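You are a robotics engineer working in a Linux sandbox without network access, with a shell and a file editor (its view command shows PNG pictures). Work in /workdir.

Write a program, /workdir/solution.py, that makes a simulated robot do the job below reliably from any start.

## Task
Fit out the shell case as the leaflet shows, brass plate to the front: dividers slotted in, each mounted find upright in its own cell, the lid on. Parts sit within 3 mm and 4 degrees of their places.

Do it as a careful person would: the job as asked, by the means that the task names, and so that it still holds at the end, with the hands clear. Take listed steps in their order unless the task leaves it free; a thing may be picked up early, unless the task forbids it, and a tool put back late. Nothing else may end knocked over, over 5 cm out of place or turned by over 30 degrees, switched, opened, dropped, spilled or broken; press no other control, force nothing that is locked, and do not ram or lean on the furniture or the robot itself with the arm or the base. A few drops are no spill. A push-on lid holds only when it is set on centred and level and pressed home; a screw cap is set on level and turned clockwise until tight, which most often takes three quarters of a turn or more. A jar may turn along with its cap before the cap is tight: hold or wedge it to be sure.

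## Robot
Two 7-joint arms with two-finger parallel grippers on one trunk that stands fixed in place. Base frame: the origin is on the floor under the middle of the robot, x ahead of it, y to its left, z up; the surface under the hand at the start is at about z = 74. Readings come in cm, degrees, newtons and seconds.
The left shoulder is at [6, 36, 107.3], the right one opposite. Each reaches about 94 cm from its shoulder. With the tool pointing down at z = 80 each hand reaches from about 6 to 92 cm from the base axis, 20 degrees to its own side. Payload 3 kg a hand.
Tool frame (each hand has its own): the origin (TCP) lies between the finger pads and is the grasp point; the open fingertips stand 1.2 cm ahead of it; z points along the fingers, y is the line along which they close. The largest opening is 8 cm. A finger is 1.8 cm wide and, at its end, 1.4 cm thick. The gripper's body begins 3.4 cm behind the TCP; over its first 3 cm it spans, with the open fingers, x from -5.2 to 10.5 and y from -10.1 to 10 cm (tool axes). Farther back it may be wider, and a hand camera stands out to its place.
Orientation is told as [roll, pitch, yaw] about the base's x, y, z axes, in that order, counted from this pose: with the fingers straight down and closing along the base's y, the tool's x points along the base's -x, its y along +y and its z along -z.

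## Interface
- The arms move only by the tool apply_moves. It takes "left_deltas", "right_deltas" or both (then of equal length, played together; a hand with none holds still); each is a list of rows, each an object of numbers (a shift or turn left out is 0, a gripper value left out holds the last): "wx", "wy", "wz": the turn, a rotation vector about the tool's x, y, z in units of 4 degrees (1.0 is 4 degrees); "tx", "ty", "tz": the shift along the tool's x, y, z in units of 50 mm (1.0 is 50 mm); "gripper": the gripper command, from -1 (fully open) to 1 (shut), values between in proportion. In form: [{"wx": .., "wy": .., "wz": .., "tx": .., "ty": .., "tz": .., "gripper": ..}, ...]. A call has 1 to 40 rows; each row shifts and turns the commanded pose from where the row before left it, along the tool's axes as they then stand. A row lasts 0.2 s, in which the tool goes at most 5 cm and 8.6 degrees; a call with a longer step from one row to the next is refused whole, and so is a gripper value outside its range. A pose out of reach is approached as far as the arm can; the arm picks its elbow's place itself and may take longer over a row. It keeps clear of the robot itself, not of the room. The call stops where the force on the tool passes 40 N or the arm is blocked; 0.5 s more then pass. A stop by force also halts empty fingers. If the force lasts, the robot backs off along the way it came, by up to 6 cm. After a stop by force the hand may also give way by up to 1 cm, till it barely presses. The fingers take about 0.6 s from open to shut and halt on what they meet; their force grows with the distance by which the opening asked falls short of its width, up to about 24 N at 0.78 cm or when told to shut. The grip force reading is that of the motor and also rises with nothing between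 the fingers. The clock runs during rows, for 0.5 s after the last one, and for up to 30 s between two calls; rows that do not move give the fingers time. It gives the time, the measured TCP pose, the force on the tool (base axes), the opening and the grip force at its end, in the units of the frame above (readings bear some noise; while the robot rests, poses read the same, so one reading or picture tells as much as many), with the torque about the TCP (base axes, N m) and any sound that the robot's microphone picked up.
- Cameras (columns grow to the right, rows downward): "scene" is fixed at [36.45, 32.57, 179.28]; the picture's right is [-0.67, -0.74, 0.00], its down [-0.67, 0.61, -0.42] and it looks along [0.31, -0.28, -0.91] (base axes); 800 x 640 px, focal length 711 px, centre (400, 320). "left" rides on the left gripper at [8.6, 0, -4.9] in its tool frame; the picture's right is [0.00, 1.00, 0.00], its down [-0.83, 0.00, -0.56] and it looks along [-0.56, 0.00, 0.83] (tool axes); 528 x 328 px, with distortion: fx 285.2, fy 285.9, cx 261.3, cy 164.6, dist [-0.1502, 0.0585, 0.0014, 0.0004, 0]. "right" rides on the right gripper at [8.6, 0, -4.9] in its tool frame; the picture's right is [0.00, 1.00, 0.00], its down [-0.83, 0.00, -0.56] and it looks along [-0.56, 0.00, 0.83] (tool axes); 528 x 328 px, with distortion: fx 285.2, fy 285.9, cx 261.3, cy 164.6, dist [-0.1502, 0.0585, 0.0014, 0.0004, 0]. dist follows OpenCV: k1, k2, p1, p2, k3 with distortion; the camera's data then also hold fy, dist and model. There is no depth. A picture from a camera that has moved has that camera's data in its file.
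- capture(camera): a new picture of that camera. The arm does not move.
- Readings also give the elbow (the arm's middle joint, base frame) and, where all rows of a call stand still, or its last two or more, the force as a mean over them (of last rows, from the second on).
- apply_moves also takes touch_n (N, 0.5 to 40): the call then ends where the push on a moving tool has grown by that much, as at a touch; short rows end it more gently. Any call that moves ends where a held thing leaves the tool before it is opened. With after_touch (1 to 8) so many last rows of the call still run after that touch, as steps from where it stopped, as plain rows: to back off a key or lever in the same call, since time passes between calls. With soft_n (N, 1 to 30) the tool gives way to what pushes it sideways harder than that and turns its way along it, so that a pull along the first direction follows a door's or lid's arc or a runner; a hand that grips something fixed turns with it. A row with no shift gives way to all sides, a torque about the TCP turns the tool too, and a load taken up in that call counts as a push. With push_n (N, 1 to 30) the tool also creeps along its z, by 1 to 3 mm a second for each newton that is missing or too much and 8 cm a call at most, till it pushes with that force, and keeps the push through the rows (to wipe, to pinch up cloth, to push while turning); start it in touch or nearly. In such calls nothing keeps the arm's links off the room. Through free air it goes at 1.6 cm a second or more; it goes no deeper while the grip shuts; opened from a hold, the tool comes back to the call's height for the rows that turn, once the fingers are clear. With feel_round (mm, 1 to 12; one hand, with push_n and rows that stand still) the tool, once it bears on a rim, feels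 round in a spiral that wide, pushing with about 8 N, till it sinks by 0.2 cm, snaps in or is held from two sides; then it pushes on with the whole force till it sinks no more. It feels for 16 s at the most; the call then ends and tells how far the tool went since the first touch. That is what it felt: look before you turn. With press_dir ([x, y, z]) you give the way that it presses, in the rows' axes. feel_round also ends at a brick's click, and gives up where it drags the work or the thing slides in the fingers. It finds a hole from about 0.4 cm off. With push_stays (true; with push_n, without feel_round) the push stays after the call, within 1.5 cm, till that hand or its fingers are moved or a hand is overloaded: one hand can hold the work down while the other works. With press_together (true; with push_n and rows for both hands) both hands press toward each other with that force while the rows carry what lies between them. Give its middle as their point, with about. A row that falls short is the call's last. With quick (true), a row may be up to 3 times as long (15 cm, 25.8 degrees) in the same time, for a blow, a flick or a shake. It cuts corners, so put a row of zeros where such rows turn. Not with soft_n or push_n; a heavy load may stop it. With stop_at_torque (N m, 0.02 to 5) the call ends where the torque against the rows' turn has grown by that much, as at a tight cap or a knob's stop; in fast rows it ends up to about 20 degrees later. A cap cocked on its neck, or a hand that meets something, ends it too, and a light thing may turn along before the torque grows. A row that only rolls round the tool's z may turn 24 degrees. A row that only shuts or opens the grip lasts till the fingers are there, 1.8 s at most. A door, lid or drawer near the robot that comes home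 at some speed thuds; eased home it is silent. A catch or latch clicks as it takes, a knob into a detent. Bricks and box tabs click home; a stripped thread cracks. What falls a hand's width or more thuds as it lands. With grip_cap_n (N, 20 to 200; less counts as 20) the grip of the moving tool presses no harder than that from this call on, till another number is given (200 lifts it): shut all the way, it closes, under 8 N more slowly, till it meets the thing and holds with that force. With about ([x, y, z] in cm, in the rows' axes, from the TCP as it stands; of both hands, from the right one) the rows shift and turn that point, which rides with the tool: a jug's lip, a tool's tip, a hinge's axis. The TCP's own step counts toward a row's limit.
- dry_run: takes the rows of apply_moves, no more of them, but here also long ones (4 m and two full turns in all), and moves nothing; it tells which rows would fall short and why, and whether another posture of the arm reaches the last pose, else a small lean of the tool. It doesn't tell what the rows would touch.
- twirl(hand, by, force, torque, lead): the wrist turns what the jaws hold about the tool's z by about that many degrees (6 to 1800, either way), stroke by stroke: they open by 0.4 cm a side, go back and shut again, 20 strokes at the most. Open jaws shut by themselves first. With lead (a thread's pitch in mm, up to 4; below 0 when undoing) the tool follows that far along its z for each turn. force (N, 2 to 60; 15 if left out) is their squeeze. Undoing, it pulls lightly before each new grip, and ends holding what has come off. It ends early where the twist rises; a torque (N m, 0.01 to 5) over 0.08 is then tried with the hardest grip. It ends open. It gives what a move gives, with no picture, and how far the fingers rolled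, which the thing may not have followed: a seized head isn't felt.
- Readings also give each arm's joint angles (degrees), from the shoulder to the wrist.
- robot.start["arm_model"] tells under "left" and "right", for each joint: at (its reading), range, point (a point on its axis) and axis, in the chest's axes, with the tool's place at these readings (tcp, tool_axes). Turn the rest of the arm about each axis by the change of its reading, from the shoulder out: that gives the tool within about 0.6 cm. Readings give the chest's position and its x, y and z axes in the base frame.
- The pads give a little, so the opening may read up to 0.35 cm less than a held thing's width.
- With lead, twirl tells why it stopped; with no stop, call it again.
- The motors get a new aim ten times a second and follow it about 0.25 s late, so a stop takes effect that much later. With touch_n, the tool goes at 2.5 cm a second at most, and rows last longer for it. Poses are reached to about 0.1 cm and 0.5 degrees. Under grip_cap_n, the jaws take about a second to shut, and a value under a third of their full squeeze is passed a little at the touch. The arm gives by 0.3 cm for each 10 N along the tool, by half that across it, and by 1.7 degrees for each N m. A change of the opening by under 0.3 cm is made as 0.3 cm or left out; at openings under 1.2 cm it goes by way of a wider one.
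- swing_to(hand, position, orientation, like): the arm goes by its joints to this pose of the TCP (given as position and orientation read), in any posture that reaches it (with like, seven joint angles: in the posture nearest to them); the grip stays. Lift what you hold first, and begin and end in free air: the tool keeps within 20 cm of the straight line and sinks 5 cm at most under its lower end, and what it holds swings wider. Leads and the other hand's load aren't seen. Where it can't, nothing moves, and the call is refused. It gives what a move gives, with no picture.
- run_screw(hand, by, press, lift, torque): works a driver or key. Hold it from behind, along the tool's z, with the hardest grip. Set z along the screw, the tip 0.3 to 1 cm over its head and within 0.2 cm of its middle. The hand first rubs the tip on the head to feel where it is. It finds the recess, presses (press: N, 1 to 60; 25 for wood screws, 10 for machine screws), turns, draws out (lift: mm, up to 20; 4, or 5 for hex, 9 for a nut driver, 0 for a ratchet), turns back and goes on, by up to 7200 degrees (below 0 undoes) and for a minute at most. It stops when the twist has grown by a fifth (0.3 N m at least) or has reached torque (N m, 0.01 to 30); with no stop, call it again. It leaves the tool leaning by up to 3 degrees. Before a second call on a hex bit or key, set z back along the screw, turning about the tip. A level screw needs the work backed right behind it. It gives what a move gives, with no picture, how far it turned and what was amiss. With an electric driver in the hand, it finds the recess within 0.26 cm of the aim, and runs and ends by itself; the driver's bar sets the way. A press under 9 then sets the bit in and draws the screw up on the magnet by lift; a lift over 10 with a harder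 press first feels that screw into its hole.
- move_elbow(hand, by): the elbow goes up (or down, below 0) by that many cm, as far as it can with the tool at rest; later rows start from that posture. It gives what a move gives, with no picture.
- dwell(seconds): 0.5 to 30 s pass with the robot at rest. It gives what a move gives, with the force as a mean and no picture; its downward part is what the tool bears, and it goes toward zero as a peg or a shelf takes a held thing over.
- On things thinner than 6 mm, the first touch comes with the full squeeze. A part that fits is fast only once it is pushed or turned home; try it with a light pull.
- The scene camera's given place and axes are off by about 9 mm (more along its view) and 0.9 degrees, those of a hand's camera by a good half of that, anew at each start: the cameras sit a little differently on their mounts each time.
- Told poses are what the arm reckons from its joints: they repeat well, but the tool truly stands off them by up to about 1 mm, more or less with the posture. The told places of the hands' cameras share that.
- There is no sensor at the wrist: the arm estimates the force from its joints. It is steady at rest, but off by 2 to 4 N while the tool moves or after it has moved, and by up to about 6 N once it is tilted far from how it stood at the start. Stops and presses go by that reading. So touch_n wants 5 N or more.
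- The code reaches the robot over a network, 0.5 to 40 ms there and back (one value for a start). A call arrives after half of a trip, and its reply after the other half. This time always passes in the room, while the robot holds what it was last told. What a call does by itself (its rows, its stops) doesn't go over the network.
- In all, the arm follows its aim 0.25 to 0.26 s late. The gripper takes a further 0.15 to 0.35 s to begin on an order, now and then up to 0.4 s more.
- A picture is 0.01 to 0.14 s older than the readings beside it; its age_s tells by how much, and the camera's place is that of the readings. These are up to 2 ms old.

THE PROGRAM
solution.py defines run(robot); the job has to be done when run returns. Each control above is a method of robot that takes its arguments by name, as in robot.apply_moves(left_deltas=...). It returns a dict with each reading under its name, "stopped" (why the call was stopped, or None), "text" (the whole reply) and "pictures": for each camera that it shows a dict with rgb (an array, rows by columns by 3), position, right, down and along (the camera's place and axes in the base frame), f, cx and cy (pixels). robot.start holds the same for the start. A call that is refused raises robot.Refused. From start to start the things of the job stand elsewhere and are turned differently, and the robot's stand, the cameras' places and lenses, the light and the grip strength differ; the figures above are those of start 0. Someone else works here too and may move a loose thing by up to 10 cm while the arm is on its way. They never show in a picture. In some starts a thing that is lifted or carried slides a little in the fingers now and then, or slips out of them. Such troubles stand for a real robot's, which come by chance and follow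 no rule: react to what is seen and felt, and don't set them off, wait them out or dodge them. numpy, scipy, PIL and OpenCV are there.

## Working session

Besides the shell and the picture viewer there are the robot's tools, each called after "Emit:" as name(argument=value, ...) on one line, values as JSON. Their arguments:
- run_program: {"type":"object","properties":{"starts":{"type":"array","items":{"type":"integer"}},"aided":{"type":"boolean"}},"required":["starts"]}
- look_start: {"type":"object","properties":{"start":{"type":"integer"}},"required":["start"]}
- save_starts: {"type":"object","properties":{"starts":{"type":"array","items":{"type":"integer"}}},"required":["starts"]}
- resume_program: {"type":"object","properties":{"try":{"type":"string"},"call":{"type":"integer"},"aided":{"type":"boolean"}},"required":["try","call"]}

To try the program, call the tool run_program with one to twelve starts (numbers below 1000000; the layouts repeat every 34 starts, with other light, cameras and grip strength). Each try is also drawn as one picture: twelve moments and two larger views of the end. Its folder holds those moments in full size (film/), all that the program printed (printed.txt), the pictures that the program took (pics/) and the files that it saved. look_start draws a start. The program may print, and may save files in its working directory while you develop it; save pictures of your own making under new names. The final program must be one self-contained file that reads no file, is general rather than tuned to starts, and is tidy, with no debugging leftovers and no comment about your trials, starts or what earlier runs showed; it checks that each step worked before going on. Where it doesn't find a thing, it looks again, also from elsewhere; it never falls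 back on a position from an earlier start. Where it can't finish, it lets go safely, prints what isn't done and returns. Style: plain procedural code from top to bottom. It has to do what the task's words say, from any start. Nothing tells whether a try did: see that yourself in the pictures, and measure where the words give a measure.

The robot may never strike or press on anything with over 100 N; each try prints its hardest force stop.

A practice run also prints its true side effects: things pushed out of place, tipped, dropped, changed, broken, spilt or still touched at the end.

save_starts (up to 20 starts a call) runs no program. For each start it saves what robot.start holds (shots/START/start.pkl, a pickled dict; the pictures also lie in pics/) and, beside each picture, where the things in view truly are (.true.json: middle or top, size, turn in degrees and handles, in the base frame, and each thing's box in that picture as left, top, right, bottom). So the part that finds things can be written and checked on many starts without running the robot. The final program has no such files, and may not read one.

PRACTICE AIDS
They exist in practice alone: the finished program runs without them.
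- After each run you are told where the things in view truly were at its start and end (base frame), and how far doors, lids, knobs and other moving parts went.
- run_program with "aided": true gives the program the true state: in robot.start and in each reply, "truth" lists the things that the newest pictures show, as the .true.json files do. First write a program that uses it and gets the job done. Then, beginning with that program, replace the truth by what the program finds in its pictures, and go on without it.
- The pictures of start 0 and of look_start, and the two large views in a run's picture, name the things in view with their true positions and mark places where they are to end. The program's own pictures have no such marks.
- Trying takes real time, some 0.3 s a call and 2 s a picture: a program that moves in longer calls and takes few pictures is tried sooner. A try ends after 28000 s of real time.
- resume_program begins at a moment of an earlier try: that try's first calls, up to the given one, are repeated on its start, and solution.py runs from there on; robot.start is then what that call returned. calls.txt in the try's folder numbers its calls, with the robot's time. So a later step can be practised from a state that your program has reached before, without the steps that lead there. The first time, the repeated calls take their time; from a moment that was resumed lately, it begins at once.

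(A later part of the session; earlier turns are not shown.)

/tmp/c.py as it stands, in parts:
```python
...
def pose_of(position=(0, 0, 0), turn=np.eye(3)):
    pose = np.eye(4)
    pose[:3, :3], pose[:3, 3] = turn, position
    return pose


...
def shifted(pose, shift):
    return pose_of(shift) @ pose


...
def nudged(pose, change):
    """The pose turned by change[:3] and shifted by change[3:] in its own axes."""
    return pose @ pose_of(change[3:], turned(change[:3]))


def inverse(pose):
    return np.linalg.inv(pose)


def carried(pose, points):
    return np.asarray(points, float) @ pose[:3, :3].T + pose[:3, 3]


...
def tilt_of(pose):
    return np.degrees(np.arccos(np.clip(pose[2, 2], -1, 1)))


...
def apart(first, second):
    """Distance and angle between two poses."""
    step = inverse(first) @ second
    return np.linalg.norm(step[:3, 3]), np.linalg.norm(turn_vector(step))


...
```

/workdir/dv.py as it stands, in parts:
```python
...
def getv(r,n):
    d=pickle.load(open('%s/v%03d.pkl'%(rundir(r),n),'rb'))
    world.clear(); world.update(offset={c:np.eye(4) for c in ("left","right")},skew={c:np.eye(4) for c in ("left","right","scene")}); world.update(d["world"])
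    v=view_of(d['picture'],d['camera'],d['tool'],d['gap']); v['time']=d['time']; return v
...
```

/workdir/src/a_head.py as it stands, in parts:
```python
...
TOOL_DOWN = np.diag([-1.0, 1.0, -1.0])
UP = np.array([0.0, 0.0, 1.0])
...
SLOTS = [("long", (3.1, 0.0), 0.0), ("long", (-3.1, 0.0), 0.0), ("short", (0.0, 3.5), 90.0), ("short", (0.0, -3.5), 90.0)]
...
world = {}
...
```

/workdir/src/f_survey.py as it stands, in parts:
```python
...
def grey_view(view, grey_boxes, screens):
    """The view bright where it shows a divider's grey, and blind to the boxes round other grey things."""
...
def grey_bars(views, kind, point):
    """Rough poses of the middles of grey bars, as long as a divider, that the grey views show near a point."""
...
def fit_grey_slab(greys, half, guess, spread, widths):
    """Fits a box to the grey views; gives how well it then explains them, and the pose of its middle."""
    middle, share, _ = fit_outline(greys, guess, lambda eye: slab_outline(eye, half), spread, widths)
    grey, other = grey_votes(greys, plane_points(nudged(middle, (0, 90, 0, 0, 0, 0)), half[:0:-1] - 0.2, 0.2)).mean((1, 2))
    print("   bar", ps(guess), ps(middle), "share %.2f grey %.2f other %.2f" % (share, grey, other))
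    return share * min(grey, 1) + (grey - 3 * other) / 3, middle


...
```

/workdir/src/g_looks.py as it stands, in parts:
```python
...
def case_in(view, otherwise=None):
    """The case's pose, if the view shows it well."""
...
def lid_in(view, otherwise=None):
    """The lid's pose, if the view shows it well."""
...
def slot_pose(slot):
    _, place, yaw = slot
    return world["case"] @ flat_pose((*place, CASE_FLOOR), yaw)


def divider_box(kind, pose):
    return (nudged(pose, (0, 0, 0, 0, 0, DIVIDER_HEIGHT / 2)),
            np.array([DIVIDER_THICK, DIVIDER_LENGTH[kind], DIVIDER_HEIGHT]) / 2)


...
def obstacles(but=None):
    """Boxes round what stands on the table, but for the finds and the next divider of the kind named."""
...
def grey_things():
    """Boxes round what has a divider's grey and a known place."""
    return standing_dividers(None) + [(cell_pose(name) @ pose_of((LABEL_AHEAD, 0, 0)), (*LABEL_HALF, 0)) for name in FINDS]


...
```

```bash
cd /workdir && cat > t77.py <<'EOF'
from dv import *
import json, os
from multiprocessing import Pool
def job(d):
    out = []
    for f in sorted(glob.glob(d + '/v*.pkl'))[25:70]:
        n = int(f[-7:-4]); v = getv(d, n)
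        if v['tool'] is None or abs(tilt_of(v['tool'] @ pose_of(turn=TOOL_DOWN)) - 28) > 0.8 or v['tool'][2, 3] < 90: continue
        k = len(world['slotted'])
        if k not in (2, 3): continue
        views = [getv(d, m) for m in (n - 1, n, n + 1)]
        slot = SLOTS[k]; kind = slot[0]
        world['lid'] = lid_in(views[1], world['lid']); before = world['case']; world['case'] = case_in(views[1], world['case'])
        seated, half = divider_box(kind, slot_pose(slot))
        greys = [grey_view(view, grey_things(), obstacles()) for view in views]
        fits = [fit_grey_slab(greys, half, nudged(bar, (0, roll, 0, 0, 0, 0)), (2, 12, 2, 1, 1, 1), (12, 8, 5, 3, 2))
                for bar in grey_bars(greys, kind, slot_pose(slot)[:3, 3]) for roll in range(0, 180, 30)]
        score, s2 = fit_grey_slab(greys, half, seated, (0.1, 0.3, 0.1, 0.05, 0.1, 0.05), (3, 2))
        best = max([f for f in fits if apart(f[1], seated)[0] < 3], key=lambda f: f[0], default=(0, seated))
        ends = carried(inverse(seated) @ best[1], [(0, s * half[1], 0) for s in (-1, 1)])
        ups = [fit_grey_slab(greys, half, shifted(seated, UP * h), (0.1, 0.3, 0.1, 0.05, 0.1, 0.05), (3, 2))[0] for h in (0.4, 0.8, 1.3, 2.6)]
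        print(d[-12:], n, k, "seated %.2f best %.2f" % (score, best[0]), "x", ends[:, 0], "z", ends[:, 2], "roll %.0f" % min(tilt_of(best[1]), 180 - tilt_of(best[1])), "raised", np.array(ups), "case moved %.2f" % apart(before, world['case'])[0], flush=True)
if __name__ == '__main__':
    Pool(2).map(job, sorted(glob.glob('runs/065_*')) + sorted(glob.glob('runs/061_*')) + ['runs/059_start133', 'runs/059_start131'], 1)
EOF
time OMP_NUM_THREADS=1 python3 t77.py
```

```text
   bar [65.11 3.33 76.66 | y -90.00 t -0.00 0.08] [65.11 3.28 76.39 | y -90.39 t 6.74 -0.13] share 0.71 grey 1.82 other 0.05
   bar [65.11 3.33 76.66 | y -90.02 t 30.00 0.07] [65.12 3.82 76.70 | y -90.68 t 33.27 -0.20] share 0.50 grey 1.42 other 0.29
   bar [65.11 3.33 76.66 | y -90.05 t 60.00 0.05] [65.11 3.58 76.32 | y -90.77 t 51.34 -0.54] share 0.49 grey 1.39 other 0.31
   bar [65.11 3.33 76.66 | y -90.08 t 90.00 0.00] [65.11 3.05 76.13 | y -90.81 t 106.07 -1.32] share 0.47 grey 1.28 other 0.41
   bar [65.11 3.33 76.66 | y -90.14 t 120.00 -0.10] [65.11 3.04 76.14 | y -90.83 t 106.91 -1.33] share 0.47 grey 1.28 other 0.40
   bar [65.11 3.33 76.66 | y -90.31 t 150.00 -0.37] [65.10 2.54 76.21 | y -89.95 t 152.91 -0.50] share 0.42 grey 1.07 other 0.44
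   bar [68.11 3.25 76.65 | y 88.00 t -0.01 -0.40] [66.57 3.25 76.41 | y 89.85 t 5.68 -0.53] share 0.69 grey 1.70 other 0.03
   bar [68.11 3.25 76.65 | y 87.89 t -29.99 0.69] [66.85 3.14 76.40 | y 89.44 t 0.24 -0.10] share 0.51 grey 1.69 other 0.06
   bar [68.11 3.25 76.65 | y 87.77 t -59.97 1.85] [67.35 3.35 76.67 | y 89.37 t -71.12 6.25] share 0.41 grey 1.14 other 0.32
   bar [68.11 3.25 76.65 | y 87.60 t -89.95 3.14] [67.32 3.02 76.12 | y 89.29 t -74.38 1.00] share 0.48 grey 1.18 other 0.34
   bar [68.11 3.25 76.65 | y 87.31 t -119.91 4.67] [67.28 3.45 76.55 | y 97.41 t -129.02 -7.37] share 0.45 grey 1.26 other 0.22
   bar [68.11 3.25 76.65 | y 86.52 t -149.83 7.03] [66.48 3.30 76.44 | y 74.32 t -170.95 23.34] share 0.67 grey 1.71 other 0.03
   bar [62.11 3.41 76.67 | y 88.00 t -0.02 -0.56] [64.23 3.44 76.72 | y 89.39 t 1.91 0.29] share 0.56 grey 1.65 other 0.06
   bar [62.11 3.41 76.67 | y 87.85 t -30.00 0.54] [63.79 3.17 76.40 | y 89.47 t 0.58 -0.15] share 0.48 grey 1.63 other 0.13
   bar [62.11 3.41 76.67 | y 87.67 t -59.98 1.75] [62.71 3.07 76.14 | y 89.31 t -73.25 0.98] share 0.36 grey 1.15 other 0.61
   bar [62.11 3.41 76.67 | y 87.44 t -89.95 3.14] [62.70 3.07 76.13 | y 89.29 t -74.02 1.00] share 0.35 grey 1.15 other 0.61
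   bar [62.11 3.41 76.67 | y 87.03 t -119.90 4.87] [62.27 3.62 76.33 | y 89.46 t -128.79 1.51] share 0.36 grey 1.19 other 0.57
   bar [62.11 3.41 76.67 | y 85.90 t -149.79 7.78] [63.84 3.32 76.42 | y 92.45 t -172.20 -2.57] share 0.52 grey 1.64 other 0.11
   bar [65.41 3.33 76.50 | y 89.39 t 0.00 0.00] [65.41 3.42 76.51 | y 89.37 t 0.01 -0.01] share 0.68 grey 1.81 other 0.05
   bar [65.41 3.33 76.90 | y 89.39 t 0.00 0.00] [65.41 3.39 76.78 | y 89.37 t 0.08 -0.01] share 0.56 grey 1.80 other 0.04
   bar [65.41 3.33 77.30 | y 89.39 t 0.00 0.00] [65.41 3.18 77.22 | y 89.40 t 0.02 -0.00] share 0.50 grey 1.73 other 0.12
   bar [65.41 3.33 77.80 | y 89.39 t 0.00 0.00] [65.41 3.44 77.79 | y 89.38 t 0.09 -0.00] share 0.29 grey 1.60 other 0.28
   bar [65.41 3.33 79.10 | y 89.39 t 0.00 0.00] [65.41 3.47 79.06 | y 89.38 t 0.12 -0.01] share 0.29 grey 1.21 other 0.78
065_start147 52 2 seated 1.23 best 1.26 x [-0.09 -0.01] z [-0.13 -0.1 ] roll 7 raised [ 1.12  0.96  0.53 -0.09] case moved 0.14
   bar [69.44 8.47 76.67 | y 88.00 t 0.00 0.13] [69.43 8.45 76.50 | y 89.02 t 7.29 0.27] share 0.69 grey 1.88 other 0.02
   bar [69.44 8.47 76.67 | y 88.03 t -29.98 1.16] [69.44 8.44 77.16 | y 89.11 t -14.50 0.86] share 0.71 grey 1.81 other 0.05
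   bar [69.44 8.47 76.67 | y 88.07 t -59.96 2.17] [68.59 8.51 76.77 | y 89.22 t -64.61 6.06] share 0.42 grey 1.24 other 0.45
   bar [69.44 8.47 76.67 | y 88.13 t -89.95 3.14] [68.46 8.20 76.18 | y 89.17 t -67.24 0.97] share 0.48 grey 1.22 other 0.48
   bar [69.44 8.47 76.67 | y 88.22 t -119.93 4.04] [68.64 8.71 76.26 | y 89.26 t -125.61 1.80] share 0.50 grey 1.27 other 0.43
   bar [69.44 8.47 76.67 | y 88.47 t -149.93 4.66] [69.44 8.95 76.78 | y 89.35 t -147.67 1.95] share 0.53 grey 1.38 other 0.39
   bar [72.43 8.38 76.66 | y 88.00 t -0.01 -0.28] [71.49 8.42 76.50 | y 89.05 t 7.30 0.21] share 0.62 grey 1.68 other 0.01
   bar [72.43 8.38 76.66 | y 87.92 t -29.99 0.79] [70.75 8.42 77.19 | y 89.17 t -14.59 0.24] share 0.69 grey 1.72 other 0.05
   bar [72.43 8.38 76.66 | y 87.84 t -59.97 1.92] [71.78 8.74 77.22 | y 89.24 t -64.19 1.24] share 0.44 grey 1.13 other 0.45
   bar [72.43 8.38 76.66 | y 87.72 t -89.95 3.14] [71.80 8.66 76.26 | y 89.53 t -125.17 1.59] share 0.47 grey 1.16 other 0.37
   bar [72.43 8.38 76.66 | y 87.51 t -119.91 4.53] [71.80 8.66 76.26 | y 89.52 t -125.39 1.58] share 0.47 grey 1.16 other 0.37
   bar [72.43 8.38 76.66 | y 86.94 t -149.86 6.52] [71.44 8.92 76.77 | y 89.35 t -147.51 1.94] share 0.47 grey 1.24 other 0.35
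   bar [66.44 8.49 76.69 | y -90.00 t 0.00 -0.30] [68.44 8.47 76.52 | y -90.93 t 7.31 0.10] share 0.59 grey 1.73 other 0.05
   bar [66.44 8.49 76.69 | y -89.92 t 30.00 -0.27] [68.38 8.47 76.52 | y -90.91 t 7.34 0.05] share 0.62 grey 1.72 other 0.06
   bar [66.44 8.49 76.69 | y -89.83 t 60.00 -0.18] [67.44 8.73 76.27 | y -90.93 t 54.44 -0.82] share 0.36 grey 1.22 other 0.58
   bar [66.44 8.49 76.69 | y -89.70 t 90.00 0.00] [67.17 8.22 76.18 | y -90.75 t 112.72 -1.55] share 0.35 grey 1.14 other 0.65
   bar [66.44 8.49 76.69 | y -89.49 t 120.00 0.36] [67.16 8.22 76.19 | y -90.68 t 112.92 -1.46] share 0.35 grey 1.14 other 0.65
   bar [66.44 8.49 76.69 | y -88.90 t 149.99 1.34] [68.18 8.46 77.18 | y -93.44 t 165.35 -6.22] share 0.58 grey 1.65 other 0.12
   bar [69.74 8.49 76.50 | y 89.36 t 0.00 0.00] [69.73 8.36 76.54 | y 89.38 t 0.10 -0.00] share 0.55 grey 1.91 other 0.01
   bar [69.74 8.49 76.90 | y 89.36 t 0.00 0.00] [69.74 8.54 76.85 | y 89.38 t 0.18 -0.00] share 0.50 grey 1.88 other 0.01
   bar [69.74 8.49 77.30 | y 89.36 t 0.00 0.00] [69.73 8.37 77.26 | y 89.36 t 0.11 -0.01] share 0.30 grey 1.81 other 0.06
   bar [69.74 8.49 77.80 | y 89.36 t 0.00 0.00] [69.74 8.58 77.80 | y 89.38 t 0.09 0.00] share 0.22 grey 1.68 other 0.23
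   bar [69.74 8.49 79.10 | y 89.36 t 0.00 0.00] [69.79 8.51 79.10 | y 89.34 t 0.01 -0.00] share 0.18 grey 1.27 other 0.73
065_start148 52 2 seated 1.17 best 1.30 x [-0.09  0.01] z [-0.06  0.07] roll 7 raised [ 1.11  0.84  0.56 -0.12] case moved 0.19
   bar [65.26 -3.69 76.63 | y -90.00 t -0.00 0.50] [65.26 -3.69 76.70 | y -90.27 t -3.05 0.46] share 0.72 grey 1.84 other 0.02
   bar [65.26 -3.69 76.63 | y -90.13 t 30.00 0.45] [65.26 -3.51 76.71 | y -90.36 t 6.16 0.42] share 0.63 grey 1.85 other 0.02
   bar [65.26 -3.69 76.63 | y -90.29 t 60.00 0.30] [64.53 -3.60 76.68 | y -90.23 t 68.36 5.36] share 0.37 grey 1.29 other 0.35
   bar [65.26 -3.69 76.63 | y -90.50 t 90.00 0.00] [65.26 -3.26 76.12 | y -90.25 t 70.37 -0.20] share 0.51 grey 1.32 other 0.38
   bar [65.26 -3.69 76.63 | y -90.87 t 120.00 -0.60] [65.26 -3.82 76.25 | y -90.40 t 128.80 -0.72] share 0.51 grey 1.43 other 0.30
   bar [65.26 -3.69 76.63 | y -91.86 t 149.98 -2.26] [65.26 -3.69 76.70 | y -106.59 t 174.86 -25.91] share 0.73 grey 1.84 other 0.02
   bar [68.26 -3.58 76.60 | y -88.00 t -0.01 0.18] [66.40 -3.60 76.53 | y -90.94 t -4.07 -0.62] share 0.72 grey 1.83 other 0.01
   bar [68.26 -3.58 76.60 | y -88.05 t 29.98 1.21] [66.42 -3.52 76.70 | y -90.39 t 6.25 0.43] share 0.62 grey 1.81 other 0.01
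   bar [68.26 -3.58 76.60 | y -88.10 t 59.96 2.20] [67.26 -3.56 76.61 | y -90.23 t 68.09 4.43] share 0.38 grey 1.22 other 0.29
   bar [68.26 -3.58 76.60 | y -88.18 t 89.95 3.14] [67.50 -3.27 76.11 | y -90.22 t 70.82 -0.20] share 0.53 grey 1.19 other 0.30
   bar [68.26 -3.58 76.60 | y -88.30 t 119.93 3.98] [67.25 -3.83 76.25 | y -90.48 t 128.88 -0.82] share 0.50 grey 1.34 other 0.24
   bar [68.26 -3.58 76.60 | y -88.66 t 149.93 4.44] [67.20 -3.69 76.71 | y -93.84 t 176.23 -6.26] share 0.64 grey 1.68 other 0.01
   bar [62.26 -3.68 76.67 | y -88.00 t 0.01 -0.21] [64.38 -3.68 76.72 | y -90.20 t -3.47 0.25] share 0.63 grey 1.70 other 0.04
   bar [62.26 -3.68 76.67 | y -87.94 t 29.99 0.85] [64.37 -3.68 76.72 | y -90.21 t -3.28 0.24] share 0.62 grey 1.70 other 0.04
   bar [62.26 -3.68 76.67 | y -87.88 t 59.97 1.97] [61.39 -3.76 76.93 | y -90.16 t 68.24 5.13] share 0.25 grey 1.02 other 0.77
   bar [62.26 -3.68 76.67 | y -87.79 t 89.95 3.14] [63.81 -3.64 76.73 | y -90.23 t 68.63 5.33] share 0.34 grey 1.27 other 0.44
   bar [62.26 -3.68 76.67 | y -87.63 t 119.92 4.45] [61.05 -3.64 76.62 | y -78.94 t 128.68 12.13] share 0.26 grey 1.09 other 0.76
   bar [62.26 -3.68 76.67 | y -87.20 t 149.87 6.20] [64.38 -3.69 76.72 | y -96.35 t 176.06 -10.07] share 0.63 grey 1.69 other 0.04
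   bar [65.56 -3.69 76.50 | y 89.72 t 0.00 0.00] [65.56 -3.66 76.53 | y 89.72 t 0.00 0.00] share 0.61 grey 1.87 other 0.02
   bar [65.56 -3.69 76.90 | y 89.72 t 0.00 0.00] [65.56 -3.65 76.79 | y 89.73 t -0.12 -0.02] share 0.58 grey 1.85 other 0.02
   bar [65.56 -3.69 77.30 | y 89.72 t 0.00 0.00] [65.56 -3.73 77.29 | y 89.71 t -0.05 0.00] share 0.23 grey 1.74 other 0.10
   bar [65.56 -3.69 77.80 | y 89.72 t 0.00 0.00] [65.56 -3.71 77.80 | y 89.72 t -0.08 0.00] share 0.24 grey 1.63 other 0.27
   bar [65.56 -3.69 79.10 | y 89.72 t 0.00 0.00] [65.52 -3.71 79.10 | y 89.71 t -0.08 0.00] share 0.26 grey 1.24 other 0.77
065_start147 60 3 seated 1.21 best 1.32 x [-0. -0.] z [0.27 0.12] roll 3 raised [ 1.18  0.7   0.51 -0.1 ] case moved 0.20
   bar [69.54 1.52 76.69 | y 88.00 t 0.01 0.20] [69.54 1.45 76.45 | y 89.12 t 6.70 -0.02] share 0.79 grey 1.80 other 0.02
   bar [69.54 1.52 76.69 | y 88.05 t -29.98 1.22] [69.09 1.51 77.37 | y 89.25 t -19.58 0.44] share 0.67 grey 1.61 other 0.09
   bar [69.54 1.52 76.69 | y 88.11 t -59.96 2.21] [68.80 1.58 76.81 | y 89.18 t -65.76 5.32] share 0.46 grey 1.24 other 0.39
   bar [69.54 1.52 76.69 | y 88.20 t -89.95 3.14] [68.75 1.22 76.17 | y 89.04 t -68.18 0.81] share 0.51 grey 1.21 other 0.42
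   bar [69.54 1.52 76.69 | y 88.34 t -119.93 3.95] [68.78 1.75 76.27 | y 88.94 t -127.69 1.87] share 0.46 grey 1.28 other 0.36
   bar [69.54 1.52 76.69 | y 88.73 t -149.94 4.35] [69.47 1.98 76.75 | y 88.77 t -147.85 2.41] share 0.53 grey 1.38 other 0.33
   bar [72.53 1.36 76.67 | y 86.00 t -0.00 -0.05] [71.34 1.43 76.46 | y 89.13 t 6.60 -0.12] share 0.68 grey 1.69 other 0.00
   bar [72.53 1.36 76.67 | y 85.99 t -29.93 2.05] [71.22 1.38 76.36 | y 89.08 t -20.77 0.01] share 0.52 grey 1.56 other 0.06
   bar [72.53 1.36 76.67 | y 85.97 t -59.86 4.16] [72.07 1.43 76.65 | y 89.22 t -65.65 5.67] share 0.42 grey 1.08 other 0.33
   bar [72.53 1.36 76.67 | y 85.95 t -89.78 6.28] [72.14 1.18 76.19 | y 89.09 t -67.94 0.88] share 0.49 grey 1.09 other 0.35
   bar [72.53 1.36 76.67 | y 85.92 t -119.70 8.43] [72.33 1.70 76.27 | y 89.00 t -127.30 1.92] share 0.45 grey 1.13 other 0.31
   bar [72.53 1.36 76.67 | y 85.83 t -149.62 10.67] [71.64 1.94 76.74 | y 88.90 t -147.51 2.37] share 0.50 grey 1.23 other 0.29
   bar [66.54 1.55 76.71 | y -90.00 t 0.00 -0.19] [66.54 1.50 76.47 | y -90.71 t 6.64 -0.27] share 0.83 grey 1.46 other 0.39
   bar [66.54 1.55 76.71 | y -89.95 t 30.00 -0.17] [68.79 1.46 76.45 | y -90.90 t 6.70 -0.11] share 0.63 grey 1.69 other 0.02
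   bar [66.54 1.55 76.71 | y -89.89 t 60.00 -0.12] [67.08 1.53 76.86 | y -90.82 t 51.00 3.40] share 0.34 grey 1.20 other 0.59
   bar [66.54 1.55 76.71 | y -89.81 t 90.00 0.00] [66.26 1.26 76.17 | y -90.35 t 111.92 -1.24] share 0.34 grey 1.03 other 0.74
   bar [66.54 1.55 76.71 | y -89.67 t 120.00 0.23] [67.16 1.64 76.86 | y -99.57 t 113.50 -10.24] share 0.36 grey 1.14 other 0.63
   bar [66.54 1.55 76.71 | y -89.29 t 150.00 0.87] [69.12 1.46 76.46 | y -90.79 t -173.44 2.55] share 0.65 grey 1.73 other 0.02
   bar [69.84 1.55 76.50 | y 89.19 t 0.00 0.00] [69.84 1.61 76.52 | y 89.18 t -0.04 -0.00] share 0.55 grey 1.85 other 0.02
   bar [69.84 1.55 76.90 | y 89.19 t 0.00 0.00] [69.84 1.59 76.85 | y 89.22 t 0.21 -0.00] share 0.51 grey 1.83 other 0.02
   bar [69.84 1.55 77.30 | y 89.19 t 0.00 0.00] [69.84 1.67 77.27 | y 89.19 t 0.07 0.00] share 0.26 grey 1.76 other 0.07
   bar [69.84 1.55 77.80 | y 89.19 t 0.00 0.00] [69.89 1.53 77.80 | y 89.20 t 0.04 0.00] share 0.19 grey 1.57 other 0.24
   bar [69.84 1.55 79.10 | y 89.19 t 0.00 0.00] [70.02 1.65 79.09 | y 89.18 t -0.06 0.00] share 0.21 grey 1.10 other 0.78
065_start148 60 3 seated 1.15 best 1.37 x [-0.11 -0.09] z [-0.06 -0.04] roll 7 raised [ 1.1   0.78  0.48 -0.2 ] case moved 0.17
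   bar [64.82 8.28 76.61 | y -90.00 t -0.00 0.79] [64.82 8.32 76.64 | y -90.11 t 5.21 0.38] share 0.81 grey 1.87 other 0.03
   bar [64.82 8.28 76.61 | y -90.21 t 30.00 0.72] [64.82 8.33 76.65 | y -90.15 t 5.16 0.44] share 0.82 grey 1.87 other 0.03
   bar [64.82 8.28 76.61 | y -90.46 t 60.00 0.48] [64.52 8.48 76.20 | y -90.17 t 50.66 0.10] share 0.47 grey 1.36 other 0.37
   bar [64.82 8.28 76.61 | y -90.79 t 90.00 0.00] [64.82 7.93 76.09 | y -90.48 t 112.38 -0.32] share 0.51 grey 1.30 other 0.44
   bar [64.82 8.28 76.61 | y -91.38 t 119.99 -0.96] [64.82 7.93 76.09 | y -90.48 t 112.68 -0.33] share 0.51 grey 1.30 other 0.44
   bar [64.82 8.28 76.61 | y -92.97 t 149.95 -3.60] [64.82 8.20 76.74 | y -100.10 t 172.73 -15.09] share 0.75 grey 1.88 other 0.02
   bar [67.82 8.30 76.56 | y -88.00 t -0.01 0.22] [66.47 8.35 76.68 | y -90.21 t 4.10 0.59] share 0.66 grey 1.74 other 0.01
   bar [67.82 8.30 76.56 | y -88.06 t 29.97 1.25] [66.60 8.35 76.71 | y -90.22 t 4.13 0.34] share 0.64 grey 1.74 other 0.01
   bar [67.82 8.30 76.56 | y -88.13 t 59.96 2.23] [67.26 8.36 76.50 | y -90.25 t 49.47 4.66] share 0.46 grey 1.22 other 0.29
   bar [67.82 8.30 76.56 | y -88.22 t 89.95 3.14] [67.18 7.93 76.08 | y -90.50 t 112.42 -0.26] share 0.51 grey 1.16 other 0.37
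   bar [67.82 8.30 76.56 | y -88.39 t 119.94 3.92] [67.18 7.93 76.08 | y -90.46 t 112.83 -0.25] share 0.51 grey 1.16 other 0.37
   bar [67.82 8.30 76.56 | y -88.84 t 149.94 4.22] [66.76 8.26 76.55 | y -75.12 t 170.91 21.71] share 0.64 grey 1.74 other 0.01
   bar [61.82 8.28 76.66 | y -90.00 t -0.00 0.35] [63.93 8.36 76.73 | y -90.18 t 4.00 0.33] share 0.63 grey 1.71 other 0.05
   bar [61.82 8.28 76.66 | y -90.09 t 30.00 0.32] [63.87 8.29 76.58 | y -90.10 t 6.63 0.32] share 0.61 grey 1.73 other 0.05
   bar [61.82 8.28 76.66 | y -90.20 t 60.00 0.21] [62.33 8.48 76.21 | y -90.20 t 50.72 -0.02] share 0.38 grey 1.23 other 0.57
   bar [61.82 8.28 76.66 | y -90.35 t 90.00 0.00] [61.99 7.93 76.11 | y -90.20 t 112.56 -0.08] share 0.37 grey 1.12 other 0.68
   bar [61.82 8.28 76.66 | y -90.61 t 120.00 -0.43] [62.01 7.93 76.11 | y -90.22 t 112.98 -0.07] share 0.37 grey 1.12 other 0.68
   bar [61.82 8.28 76.66 | y -91.31 t 149.99 -1.60] [63.66 8.20 76.78 | y -98.27 t 172.55 -12.33] share 0.65 grey 1.71 other 0.06
   bar [65.12 8.28 76.50 | y 89.87 t 0.00 0.00] [65.12 8.21 76.45 | y 89.88 t 0.04 -0.01] share 0.62 grey 1.91 other 0.03
   bar [65.12 8.28 76.90 | y 89.87 t 0.00 0.00] [65.12 8.32 76.81 | y 89.88 t 0.15 -0.01] share 0.54 grey 1.87 other 0.03
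   bar [65.12 8.28 77.30 | y 89.87 t 0.00 0.00] [65.12 8.15 77.28 | y 89.92 t 0.10 0.00] share 0.31 grey 1.81 other 0.10
   bar [65.12 8.28 77.80 | y 89.87 t 0.00 0.00] [65.12 8.39 77.80 | y 89.86 t 0.11 -0.00] share 0.27 grey 1.66 other 0.28
   bar [65.12 8.28 79.10 | y 89.87 t 0.00 0.00] [65.18 8.36 79.10 | y 89.87 t 0.08 -0.00] share 0.27 grey 1.25 other 0.78
065_start149 49 2 seated 1.23 best 1.42 x [0.05 0.05] z [0.22 0.07] roll 5 raised [ 1.13  0.82  0.54 -0.09] case moved 0.23
< truncated lines 121-602 >
...03
   bar [64.89 8.34 76.66 | y 88.09 t -59.96 2.18] [64.12 8.55 77.10 | y 89.26 t -64.39 3.90] share 0.39 grey 1.16 other 0.50
   bar [64.89 8.34 76.66 | y 88.15 t -89.95 3.14] [64.89 7.98 76.16 | y 89.25 t -67.30 0.76] share 0.48 grey 1.22 other 0.49
   bar [64.89 8.34 76.66 | y 88.26 t -119.93 4.01] [63.99 8.56 76.27 | y 89.14 t -128.95 1.89] share 0.50 grey 1.28 other 0.39
   bar [64.89 8.34 76.66 | y 88.56 t -149.93 4.56] [64.89 8.41 76.76 | y 94.17 t -175.10 -5.29] share 0.73 grey 1.84 other 0.02
   bar [67.89 8.34 76.64 | y -88.00 t 0.01 -0.29] [66.20 8.40 76.76 | y -90.67 t 4.92 0.31] share 0.71 grey 1.77 other 0.01
   bar [67.89 8.34 76.64 | y -87.92 t 29.99 0.78] [66.44 8.34 76.64 | y -90.07 t 5.24 -0.93] share 0.70 grey 1.77 other 0.01
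   bar [67.89 8.34 76.64 | y -87.83 t 59.97 1.92] [67.28 8.33 76.69 | y -90.85 t 50.04 3.81] share 0.47 grey 1.19 other 0.31
   bar [67.89 8.34 76.64 | y -87.71 t 89.95 3.14] [67.13 7.95 76.17 | y -90.55 t 112.51 -1.20] share 0.48 grey 1.09 other 0.40
   bar [67.89 8.34 76.64 | y -87.50 t 119.91 4.54] [67.04 7.75 75.83 | y -84.09 t 111.38 5.16] share 0.44 grey 1.00 other 0.43
   bar [67.89 8.34 76.64 | y -86.92 t 149.86 6.55] [66.13 8.30 76.96 | y -95.46 t 170.75 -9.22] share 0.65 grey 1.75 other 0.04
   bar [61.89 8.34 76.68 | y -90.00 t 0.00 -0.30] [63.94 8.43 76.77 | y -90.68 t 4.69 0.01] share 0.63 grey 1.69 other 0.04
   bar [61.89 8.34 76.68 | y -89.92 t 30.00 -0.27] [63.38 8.43 76.76 | y -90.67 t 4.74 -0.01] share 0.59 grey 1.64 other 0.10
   bar [61.89 8.34 76.68 | y -89.83 t 60.00 -0.18] [62.48 8.17 77.20 | y -90.77 t 49.42 0.05] share 0.40 grey 1.19 other 0.61
   bar [61.89 8.34 76.68 | y -89.70 t 90.00 0.00] [62.12 8.01 76.16 | y -90.68 t 112.83 -1.41] share 0.33 grey 1.06 other 0.70
   bar [61.89 8.34 76.68 | y -89.48 t 120.00 0.37] [62.12 8.01 76.16 | y -90.67 t 113.14 -1.41] share 0.33 grey 1.06 other 0.70
   bar [61.89 8.34 76.68 | y -88.87 t 149.99 1.37] [62.54 8.35 77.02 | y -90.65 t 170.77 -2.06] share 0.53 grey 1.55 other 0.26
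   bar [65.19 8.34 76.50 | y 89.27 t 0.00 0.00] [65.19 8.28 76.56 | y 89.28 t 0.13 0.02] share 0.65 grey 1.87 other 0.02
   bar [65.19 8.34 76.90 | y 89.27 t 0.00 0.00] [65.19 8.32 76.78 | y 89.27 t -0.01 -0.02] share 0.53 grey 1.86 other 0.02
   bar [65.19 8.34 77.30 | y 89.27 t 0.00 0.00] [65.19 8.19 77.23 | y 89.29 t 0.04 0.00] share 0.34 grey 1.78 other 0.09
   bar [65.19 8.34 77.80 | y 89.27 t 0.00 0.00] [65.19 8.47 77.80 | y 89.27 t 0.13 -0.00] share 0.25 grey 1.59 other 0.32
   bar [65.19 8.34 79.10 | y 89.27 t 0.00 0.00] [65.22 8.35 79.11 | y 89.29 t 0.04 -0.00] share 0.19 grey 1.16 other 0.86
061_start140 65 2 seated 1.25 best 1.32 x [0.08 0.07] z [0.22 0.29] roll 5 raised [ 1.13  0.84  0.46 -0.29] case moved 0.30
   bar [64.43 13.28 76.58 | y -90.00 t -0.00 0.24] [64.44 13.31 76.56 | y -90.53 t 7.46 -0.10] share 0.68 grey 1.89 other 0.02
   bar [64.43 13.28 76.58 | y -90.06 t 30.00 0.22] [64.44 13.31 76.55 | y -90.53 t 7.57 -0.13] share 0.68 grey 1.89 other 0.02
   bar [64.43 13.28 76.58 | y -90.14 t 60.00 0.14] [64.06 13.32 76.74 | y -90.57 t 54.04 3.55] share 0.41 grey 1.39 other 0.36
   bar [64.43 13.28 76.58 | y -90.24 t 90.00 0.00] [64.43 13.01 76.18 | y -90.31 t 111.51 -0.67] share 0.49 grey 1.36 other 0.41
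   bar [64.43 13.28 76.58 | y -90.41 t 120.00 -0.29] [64.43 13.01 76.18 | y -90.33 t 111.89 -0.68] share 0.48 grey 1.36 other 0.41
   bar [64.43 13.28 76.58 | y -90.89 t 150.00 -1.08] [64.44 13.26 76.85 | y -102.77 t 169.39 -19.79] share 0.68 grey 1.87 other 0.02
   bar [67.43 13.36 76.56 | y -88.00 t 0.01 -0.18] [66.04 13.30 76.56 | y -90.44 t 7.23 -0.31] share 0.63 grey 1.80 other 0.01
   bar [67.43 13.36 76.56 | y -87.95 t 29.99 0.88] [66.07 13.29 76.56 | y -90.50 t 7.49 0.00] share 0.63 grey 1.76 other 0.01
   bar [67.43 13.36 76.56 | y -87.90 t 59.97 1.99] [66.67 13.37 76.59 | y -90.55 t 54.21 3.68] share 0.40 grey 1.25 other 0.30
   bar [67.43 13.36 76.56 | y -87.82 t 89.95 3.14] [66.73 13.00 76.19 | y -90.28 t 111.53 -0.58] share 0.47 grey 1.21 other 0.33
   bar [67.43 13.36 76.56 | y -87.69 t 119.92 4.40] [66.73 13.00 76.19 | y -90.27 t 111.96 -0.61] share 0.47 grey 1.21 other 0.33
   bar [67.43 13.36 76.56 | y -87.33 t 149.88 6.05] [65.53 13.25 76.84 | y -102.25 t 169.41 -19.00] share 0.65 grey 1.82 other 0.02
   bar [84.32 18.37 81.26 | y -6.00 t -0.24 0.03] [84.27 18.02 81.74 | y -4.74 t -0.28 0.48] share 0.50 grey 1.19 other 0.16
   bar [84.32 18.37 81.26 | y -6.06 t 2.92 29.86] [84.80 17.75 81.53 | y -5.32 t 3.30 41.94] share 0.46 grey 1.15 other 0.18
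   bar [84.32 18.37 81.26 | y -6.14 t 6.13 59.69] [84.58 17.70 81.57 | y -5.31 t 4.73 57.11] share 0.49 grey 1.20 other 0.16
   bar [84.32 18.37 81.26 | y -6.24 t 9.41 89.51] [84.80 17.71 81.43 | y -5.68 t 5.11 59.49] share 0.47 grey 1.21 other 0.15
   bar [84.32 18.37 81.26 | y -6.42 t 12.83 119.31] [85.06 19.07 80.89 | y -6.33 t 15.61 143.42] share 0.50 grey 1.46 other 0.01
   bar [84.32 18.37 81.26 | y -6.90 t 16.76 149.06] [84.08 18.12 81.26 | y -7.03 t 15.11 142.84] share 0.45 grey 1.42 other 0.04
   bar [64.73 13.28 76.50 | y 89.48 t 0.00 0.00] [64.73 13.16 76.51 | y 89.50 t 0.10 -0.01] share 0.68 grey 1.92 other 0.02
   bar [64.73 13.28 76.90 | y 89.48 t 0.00 0.00] [64.74 13.36 76.84 | y 89.47 t 0.12 -0.02] share 0.45 grey 1.87 other 0.03
   bar [64.73 13.28 77.30 | y 89.48 t 0.00 0.00] [64.73 13.16 77.25 | y 89.48 t 0.10 -0.01] share 0.33 grey 1.80 other 0.11
   bar [64.73 13.28 77.80 | y 89.48 t 0.00 0.00] [64.74 13.43 77.80 | y 89.46 t 0.13 -0.00] share 0.26 grey 1.66 other 0.28
   bar [64.73 13.28 79.10 | y 89.48 t 0.00 0.00] [64.77 13.22 79.11 | y 89.49 t 0.06 0.00] share 0.18 grey 1.28 other 0.77
059_start133 48 2 seated 1.29 best 1.29 x [0.03 0.02] z [0.05 0.06] roll 7 raised [ 1.04  0.81  0.53 -0.16] case moved 0.23
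   bar [64.63 3.35 76.69 | y -90.00 t -0.00 0.21] [64.63 3.36 76.61 | y -90.70 t 7.62 0.01] share 0.68 grey 1.87 other 0.02
   bar [64.63 3.35 76.69 | y -90.06 t 30.00 0.19] [64.63 3.82 76.81 | y -90.64 t 30.63 -0.16] share 0.55 grey 1.46 other 0.30
   bar [64.63 3.35 76.69 | y -90.12 t 60.00 0.13] [64.37 3.39 76.75 | y -90.90 t 50.92 3.02] share 0.51 grey 1.43 other 0.31
   bar [64.63 3.35 76.69 | y -90.21 t 90.00 0.00] [64.62 3.04 76.19 | y -90.61 t 108.18 -1.18] share 0.55 grey 1.35 other 0.39
   bar [64.63 3.35 76.69 | y -90.36 t 120.00 -0.25] [64.62 3.03 76.20 | y -90.59 t 108.63 -1.19] share 0.55 grey 1.35 other 0.39
   bar [64.63 3.35 76.69 | y -90.79 t 150.00 -0.96] [64.63 3.32 77.07 | y -97.74 t 166.59 -12.09] share 0.71 grey 1.85 other 0.03
   bar [67.62 3.26 76.68 | y 88.00 t -0.01 -0.15] [66.26 3.34 76.61 | y 89.27 t 7.73 -0.03] share 0.61 grey 1.74 other 0.01
   bar [67.62 3.26 76.68 | y 87.96 t -29.99 0.91] [66.24 3.30 76.55 | y 88.94 t -12.93 -0.91] share 0.58 grey 1.77 other 0.02
   bar [67.62 3.26 76.68 | y 87.92 t -59.97 2.01] [67.00 3.27 76.69 | y 89.35 t -68.33 5.47] share 0.47 grey 1.17 other 0.31
   bar [67.62 3.26 76.68 | y 87.85 t -89.95 3.14] [66.88 3.01 76.20 | y 89.24 t -71.47 0.81] share 0.53 grey 1.19 other 0.32
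   bar [67.62 3.26 76.68 | y 87.75 t -119.92 4.37] [66.68 3.52 76.33 | y 89.33 t -127.91 1.51] share 0.53 grey 1.29 other 0.28
   bar [67.62 3.26 76.68 | y 87.45 t -149.88 5.90] [66.78 3.79 76.81 | y 89.80 t -149.28 1.07] share 0.50 grey 1.30 other 0.27
   bar [61.63 3.35 76.71 | y -90.00 t 0.00 -0.10] [63.70 3.37 76.62 | y -90.74 t 7.68 0.05] share 0.60 grey 1.73 other 0.03
   bar [61.63 3.35 76.71 | y -89.97 t 30.00 -0.09] [63.02 3.38 76.62 | y -90.66 t 7.79 -0.09] share 0.54 grey 1.68 other 0.13
   bar [61.63 3.35 76.71 | y -89.94 t 60.00 -0.06] [61.87 3.58 76.33 | y -90.75 t 52.08 -0.63] share 0.40 grey 1.24 other 0.56
   bar [61.63 3.35 76.71 | y -89.90 t 90.00 0.00] [62.26 3.06 76.20 | y -90.58 t 108.33 -1.21] share 0.41 grey 1.21 other 0.56
   bar [61.63 3.35 76.71 | y -89.83 t 120.00 0.12] [62.26 3.06 76.20 | y -90.59 t 108.66 -1.23] share 0.41 grey 1.21 other 0.56
   bar [61.63 3.35 76.71 | y -89.64 t 150.00 0.44] [63.35 3.38 76.62 | y -91.06 t -172.39 2.57] share 0.57 grey 1.71 other 0.07
   bar [64.93 3.35 76.50 | y 89.42 t 0.00 0.00] [64.93 3.24 76.54 | y 89.45 t 0.14 0.02] share 0.53 grey 1.91 other 0.01
   bar [64.93 3.35 76.90 | y 89.42 t 0.00 0.00] [64.93 3.40 76.87 | y 89.43 t 0.12 0.01] share 0.44 grey 1.87 other 0.01
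   bar [64.93 3.35 77.30 | y 89.42 t 0.00 0.00] [64.93 3.24 77.26 | y 89.42 t 0.09 -0.00] share 0.33 grey 1.82 other 0.07
   bar [64.93 3.35 77.80 | y 89.42 t 0.00 0.00] [64.94 3.45 77.81 | y 89.43 t 0.06 0.00] share 0.22 grey 1.70 other 0.22
   bar [64.93 3.35 79.10 | y 89.42 t 0.00 0.00] [64.98 3.36 79.10 | y 89.41 t 0.00 0.00] share 0.22 grey 1.34 other 0.69
059_start131 53 2 seated 1.15 best 1.29 x [-0.03 -0.05] z [0.71 0.44] roll 13 raised [ 1.05  0.87  0.57 -0.02] case moved 0.16
   bar [64.56 6.27 76.66 | y 88.00 t 0.02 0.52] [64.56 6.33 76.73 | y 89.21 t 4.62 0.56] share 0.68 grey 1.87 other 0.02
   bar [64.56 6.27 76.66 | y 88.14 t -29.97 1.52] [64.46 6.23 76.52 | y 89.10 t -9.60 -0.75] share 0.65 grey 1.85 other 0.03
   bar [64.56 6.27 76.66 | y 88.30 t -59.95 2.41] [63.89 6.28 76.79 | y 89.30 t -67.09 6.07] share 0.43 grey 1.31 other 0.36
   bar [64.56 6.27 76.66 | y 88.52 t -89.95 3.14] [64.34 6.26 76.78 | y 89.22 t -67.30 6.10] share 0.41 grey 1.34 other 0.37
   bar [64.56 6.27 76.66 | y 88.90 t -119.95 3.56] [63.72 6.46 76.30 | y 88.81 t -127.35 1.92] share 0.45 grey 1.37 other 0.34
   bar [64.56 6.27 76.66 | y 89.93 t -149.97 2.89] [64.56 6.33 76.74 | y 103.95 t -174.05 -20.05] share 0.69 grey 1.87 other 0.02
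   bar [84.65 15.87 81.22 | y -8.00 t -2.70 0.38] [85.08 15.63 81.26 | y -8.90 t -2.72 -12.03] share 0.41 grey 1.18 other 0.10
   bar [84.65 15.87 81.22 | y -8.73 t 1.73 30.06] [85.67 14.85 81.00 | y -9.27 t 8.86 59.69] share 0.42 grey 1.19 other 0.15
   bar [84.65 15.87 81.22 | y -9.57 t 6.72 59.66] [85.21 14.78 81.18 | y -9.17 t 10.14 67.73] share 0.43 grey 1.22 other 0.11
   bar [84.65 15.87 81.22 | y -10.73 t 12.53 89.12] [84.83 14.73 81.37 | y -9.21 t 10.85 72.33] share 0.40 grey 1.22 other 0.10
   bar [84.65 15.87 81.22 | y -12.72 t 19.95 118.29] [84.62 14.27 81.38 | y -12.86 t 29.58 158.15] share 0.44 grey 1.28 other 0.08
   bar [84.65 15.87 81.22 | y -18.15 t 32.97 146.22] [84.94 14.35 81.23 | y -14.04 t 31.92 160.77] share 0.44 grey 1.27 other 0.09
   bar [85.00 18.87 81.10 | y -8.00 t -2.81 0.39] [85.66 18.95 81.12 | y -6.84 t -5.45 -11.82] share 0.35 grey 1.03 other 0.13
   bar [85.00 18.87 81.10 | y -8.76 t 1.63 30.08] [85.42 17.26 81.15 | y -8.52 t 2.15 29.99] share 0.49 grey 1.00 other 0.24
   bar [85.00 18.87 81.10 | y -9.64 t 6.66 59.67] [85.37 17.81 81.14 | y -9.12 t 6.28 55.48] share 0.48 grey 1.02 other 0.20
   bar [85.00 18.87 81.10 | y -10.83 t 12.53 89.12] [85.12 17.26 81.16 | y -9.26 t 7.83 64.93] share 0.47 grey 1.10 other 0.17
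   bar [85.00 18.87 81.10 | y -12.91 t 20.08 118.27] [84.99 18.79 81.27 | y -24.28 t 39.54 145.21] share 0.38 grey 1.14 other 0.07
   bar [85.00 18.87 81.10 | y -18.55 t 33.45 146.10] [84.86 18.56 81.29 | y -30.39 t 55.14 158.44] share 0.48 grey 1.05 other 0.13
   bar [64.86 6.32 76.50 | y 89.33 t 0.00 0.00] [64.86 6.25 76.49 | y 89.33 t -0.01 0.00] share 0.42 grey 1.90 other 0.02
   bar [64.86 6.32 76.90 | y 89.33 t 0.00 0.00] [64.86 6.41 76.88 | y 89.33 t 0.13 0.01] share 0.46 grey 1.85 other 0.04
   bar [64.86 6.32 77.30 | y 89.33 t 0.00 0.00] [64.86 6.44 77.24 | y 89.31 t -0.03 -0.00] share 0.32 grey 1.77 other 0.11
   bar [64.86 6.32 77.80 | y 89.33 t 0.00 0.00] [64.87 6.42 77.80 | y 89.31 t 0.11 -0.00] share 0.25 grey 1.64 other 0.29
   bar [64.86 6.32 79.10 | y 89.33 t 0.00 0.00] [64.89 6.42 79.10 | y 89.31 t 0.12 -0.00] share 0.24 grey 1.26 other 0.78
059_start133 56 3 seated 1.03 best 1.30 x [-0.01  0.03] z [0.13 0.34] roll 5 raised [ 1.04  0.8   0.51 -0.12] case moved 0.20
   bar [65.27 -3.65 76.63 | y 88.00 t 0.01 0.19] [65.28 -3.65 76.52 | y 89.07 t -8.07 -0.06] share 0.71 grey 1.88 other 0.02
   bar [65.27 -3.65 76.63 | y 88.05 t -29.98 1.22] [65.26 -4.50 77.23 | y 89.21 t -60.80 1.10] share 0.49 grey 1.17 other 0.62
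   bar [65.27 -3.65 76.63 | y 88.11 t -59.96 2.21] [65.73 -3.73 76.65 | y 89.20 t -50.19 4.29] share 0.53 grey 1.43 other 0.28
   bar [65.27 -3.65 76.63 | y 88.19 t -89.95 3.14] [65.54 -3.34 76.13 | y 89.02 t -107.58 1.68] share 0.65 grey 1.34 other 0.38
   bar [65.27 -3.65 76.63 | y 88.33 t -119.93 3.96] [65.54 -3.34 76.13 | y 89.04 t -107.87 1.68] share 0.65 grey 1.34 other 0.37
   bar [65.27 -3.65 76.63 | y 88.71 t -149.94 4.38] [65.27 -3.64 76.48 | y 87.00 t 172.14 -5.76] share 0.70 grey 1.88 other 0.02
   bar [62.28 -3.61 76.64 | y -90.00 t -0.00 0.18] [63.85 -3.67 76.59 | y -90.20 t -7.31 1.03] share 0.59 grey 1.74 other 0.04
   bar [62.28 -3.61 76.64 | y -90.05 t 30.00 0.16] [63.73 -3.63 76.52 | y -90.70 t -8.09 0.25] share 0.60 grey 1.72 other 0.04
   bar [62.28 -3.61 76.64 | y -90.10 t 60.00 0.11] [62.11 -3.29 76.13 | y -90.74 t 72.23 -1.23] share 0.48 grey 1.19 other 0.58
   bar [62.28 -3.61 76.64 | y -90.18 t 90.00 0.00] [62.11 -3.29 76.13 | y -90.73 t 72.49 -1.23] share 0.47 grey 1.19 other 0.58
   bar [62.28 -3.61 76.64 | y -90.31 t 120.00 -0.22] [62.18 -3.82 76.30 | y -90.50 t 128.75 -1.54] share 0.45 grey 1.28 other 0.50
   bar [62.28 -3.61 76.64 | y -90.67 t 150.00 -0.82] [63.85 -3.65 76.56 | y -97.43 t 171.60 -11.79] share 0.60 grey 1.73 other 0.04
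   bar [68.27 -3.74 76.62 | y 88.00 t -0.01 -0.33] [66.34 -3.66 76.52 | y 89.19 t -8.25 0.07] share 0.63 grey 1.74 other 0.00
   bar [68.27 -3.74 76.62 | y 87.91 t -29.99 0.74] [66.78 -3.66 76.51 | y 88.92 t -7.64 -0.16] share 0.63 grey 1.68 other 0.00
   bar [68.27 -3.74 76.62 | y 87.81 t -59.97 1.89] [67.16 -3.78 76.59 | y 89.09 t -50.59 4.30] share 0.47 grey 1.24 other 0.24
   bar [68.27 -3.74 76.62 | y 87.67 t -89.95 3.14] [68.59 -3.38 76.13 | y 89.14 t -107.40 1.51] share 0.51 grey 0.99 other 0.35
   bar [68.27 -3.74 76.62 | y 87.42 t -119.91 4.59] [67.75 -3.61 76.54 | y 97.13 t -109.45 -5.84] share 0.49 grey 1.09 other 0.30
   bar [68.27 -3.74 76.62 | y 86.76 t -149.85 6.74] [66.47 -3.63 76.98 | y 96.06 t -168.90 -7.65] share 0.63 grey 1.72 other 0.02
   bar [64.98 -3.61 76.50 | y 89.18 t 0.00 0.00] [64.98 -3.56 76.55 | y 89.15 t -0.12 0.02] share 0.48 grey 1.89 other 0.02
   bar [64.98 -3.61 76.90 | y 89.18 t 0.00 0.00] [64.98 -3.67 76.83 | y 89.20 t 0.02 -0.01] share 0.37 grey 1.87 other 0.02
   bar [64.98 -3.61 77.30 | y 89.18 t 0.00 0.00] [64.98 -3.50 77.25 | y 89.16 t -0.07 -0.01] share 0.36 grey 1.81 other 0.09
   bar [64.98 -3.61 77.80 | y 89.18 t 0.00 0.00] [64.98 -3.54 77.80 | y 89.17 t -0.07 -0.00] share 0.20 grey 1.70 other 0.22
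   bar [64.98 -3.61 79.10 | y 89.18 t 0.00 0.00] [64.94 -3.58 79.10 | y 89.16 t -0.04 0.00] share 0.20 grey 1.31 other 0.72
059_start131 61 3 seated 1.09 best 1.32 x [-0.05 -0.02] z [ 0.05 -0.02] roll 8 raised [ 0.98  0.88  0.55 -0.09] case moved 0.18
real	1m3.837s
user	2m4.264s
sys	0m0.560s
```

```bash
cd /workdir && sed -i "s#Pool(2).map(job, .*#Pool(2).map(job, sorted(glob.glob('runs/06[0145]_*')) + sorted(glob.glob('runs/05[89]_*')), 1)#" t77.py && OMP_NUM_THREADS=1 python3 t77.py 2>&1 | grep -v "^   bar" > t77.out; wc -l t77.out; python3 - <<'EOF'
import re, numpy as np
rows=[]
for l in open('/workdir/t77.out'):
    m=re.match(r"(\S+) (\d+) (\d) seated (\S+) best (\S+) x \[(.*?)\] z \[(.*?)\] roll (\d+) raised \[(.*?)\]",l)
    if not m: print(l[:150]); continue
    if float(m[4])<0.5: continue
    rows.append((float(m[4]),float(m[5]),np.abs(np.array(m[6].split(),float)).max(),np.abs(np.array(m[7].split(),float)).max(),float(m[8]),*map(float,m[9].split())))
r=np.array(rows); np.set_printoptions(precision=2,suppress=True,linewidth=150)
print(len(r),"seated best |x| |z| roll raised.4 .8 1.3 2.6"); print(np.percentile(r,[0,5,50,95,100],axis=0))
print(r[r[:,3]>0.45])
EOF
```

```text
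78 t77.out
72 seated best |x| |z| roll raised.4 .8 1.3 2.6
[[ 1.03  1.26  0.    0.01  1.    0.94  0.65  0.46 -0.29]
 [ 1.09  1.28  0.01  0.03  1.55  0.98  0.72  0.49 -0.23]
 [ 1.21  1.37  0.05  0.19  6.    1.16  0.83  0.55 -0.1 ]
 [ 1.46  1.45  0.12  0.51 10.    1.36  0.91  0.68  0.06]
 [ 1.6   1.49  0.22  0.71 13.    1.39  0.96  0.73  0.08]]
[[ 1.15  1.34  0.02  0.53 12.    1.17  0.83  0.54 -0.11]
 [ 1.27  1.29  0.16  0.5  12.    1.16  0.88  0.58  0.01]
 [ 1.18  1.35  0.04  0.46  9.    1.21  0.8   0.51 -0.14]
 [ 1.15  1.29  0.05  0.71 13.    1.05  0.87  0.57 -0.02]
 [ 1.13  1.28  0.12  0.6  10.    1.01  0.67  0.54 -0.23]
 [ 1.13  1.29  0.05  0.57 10.    1.09  0.85  0.54 -0.19]]
```

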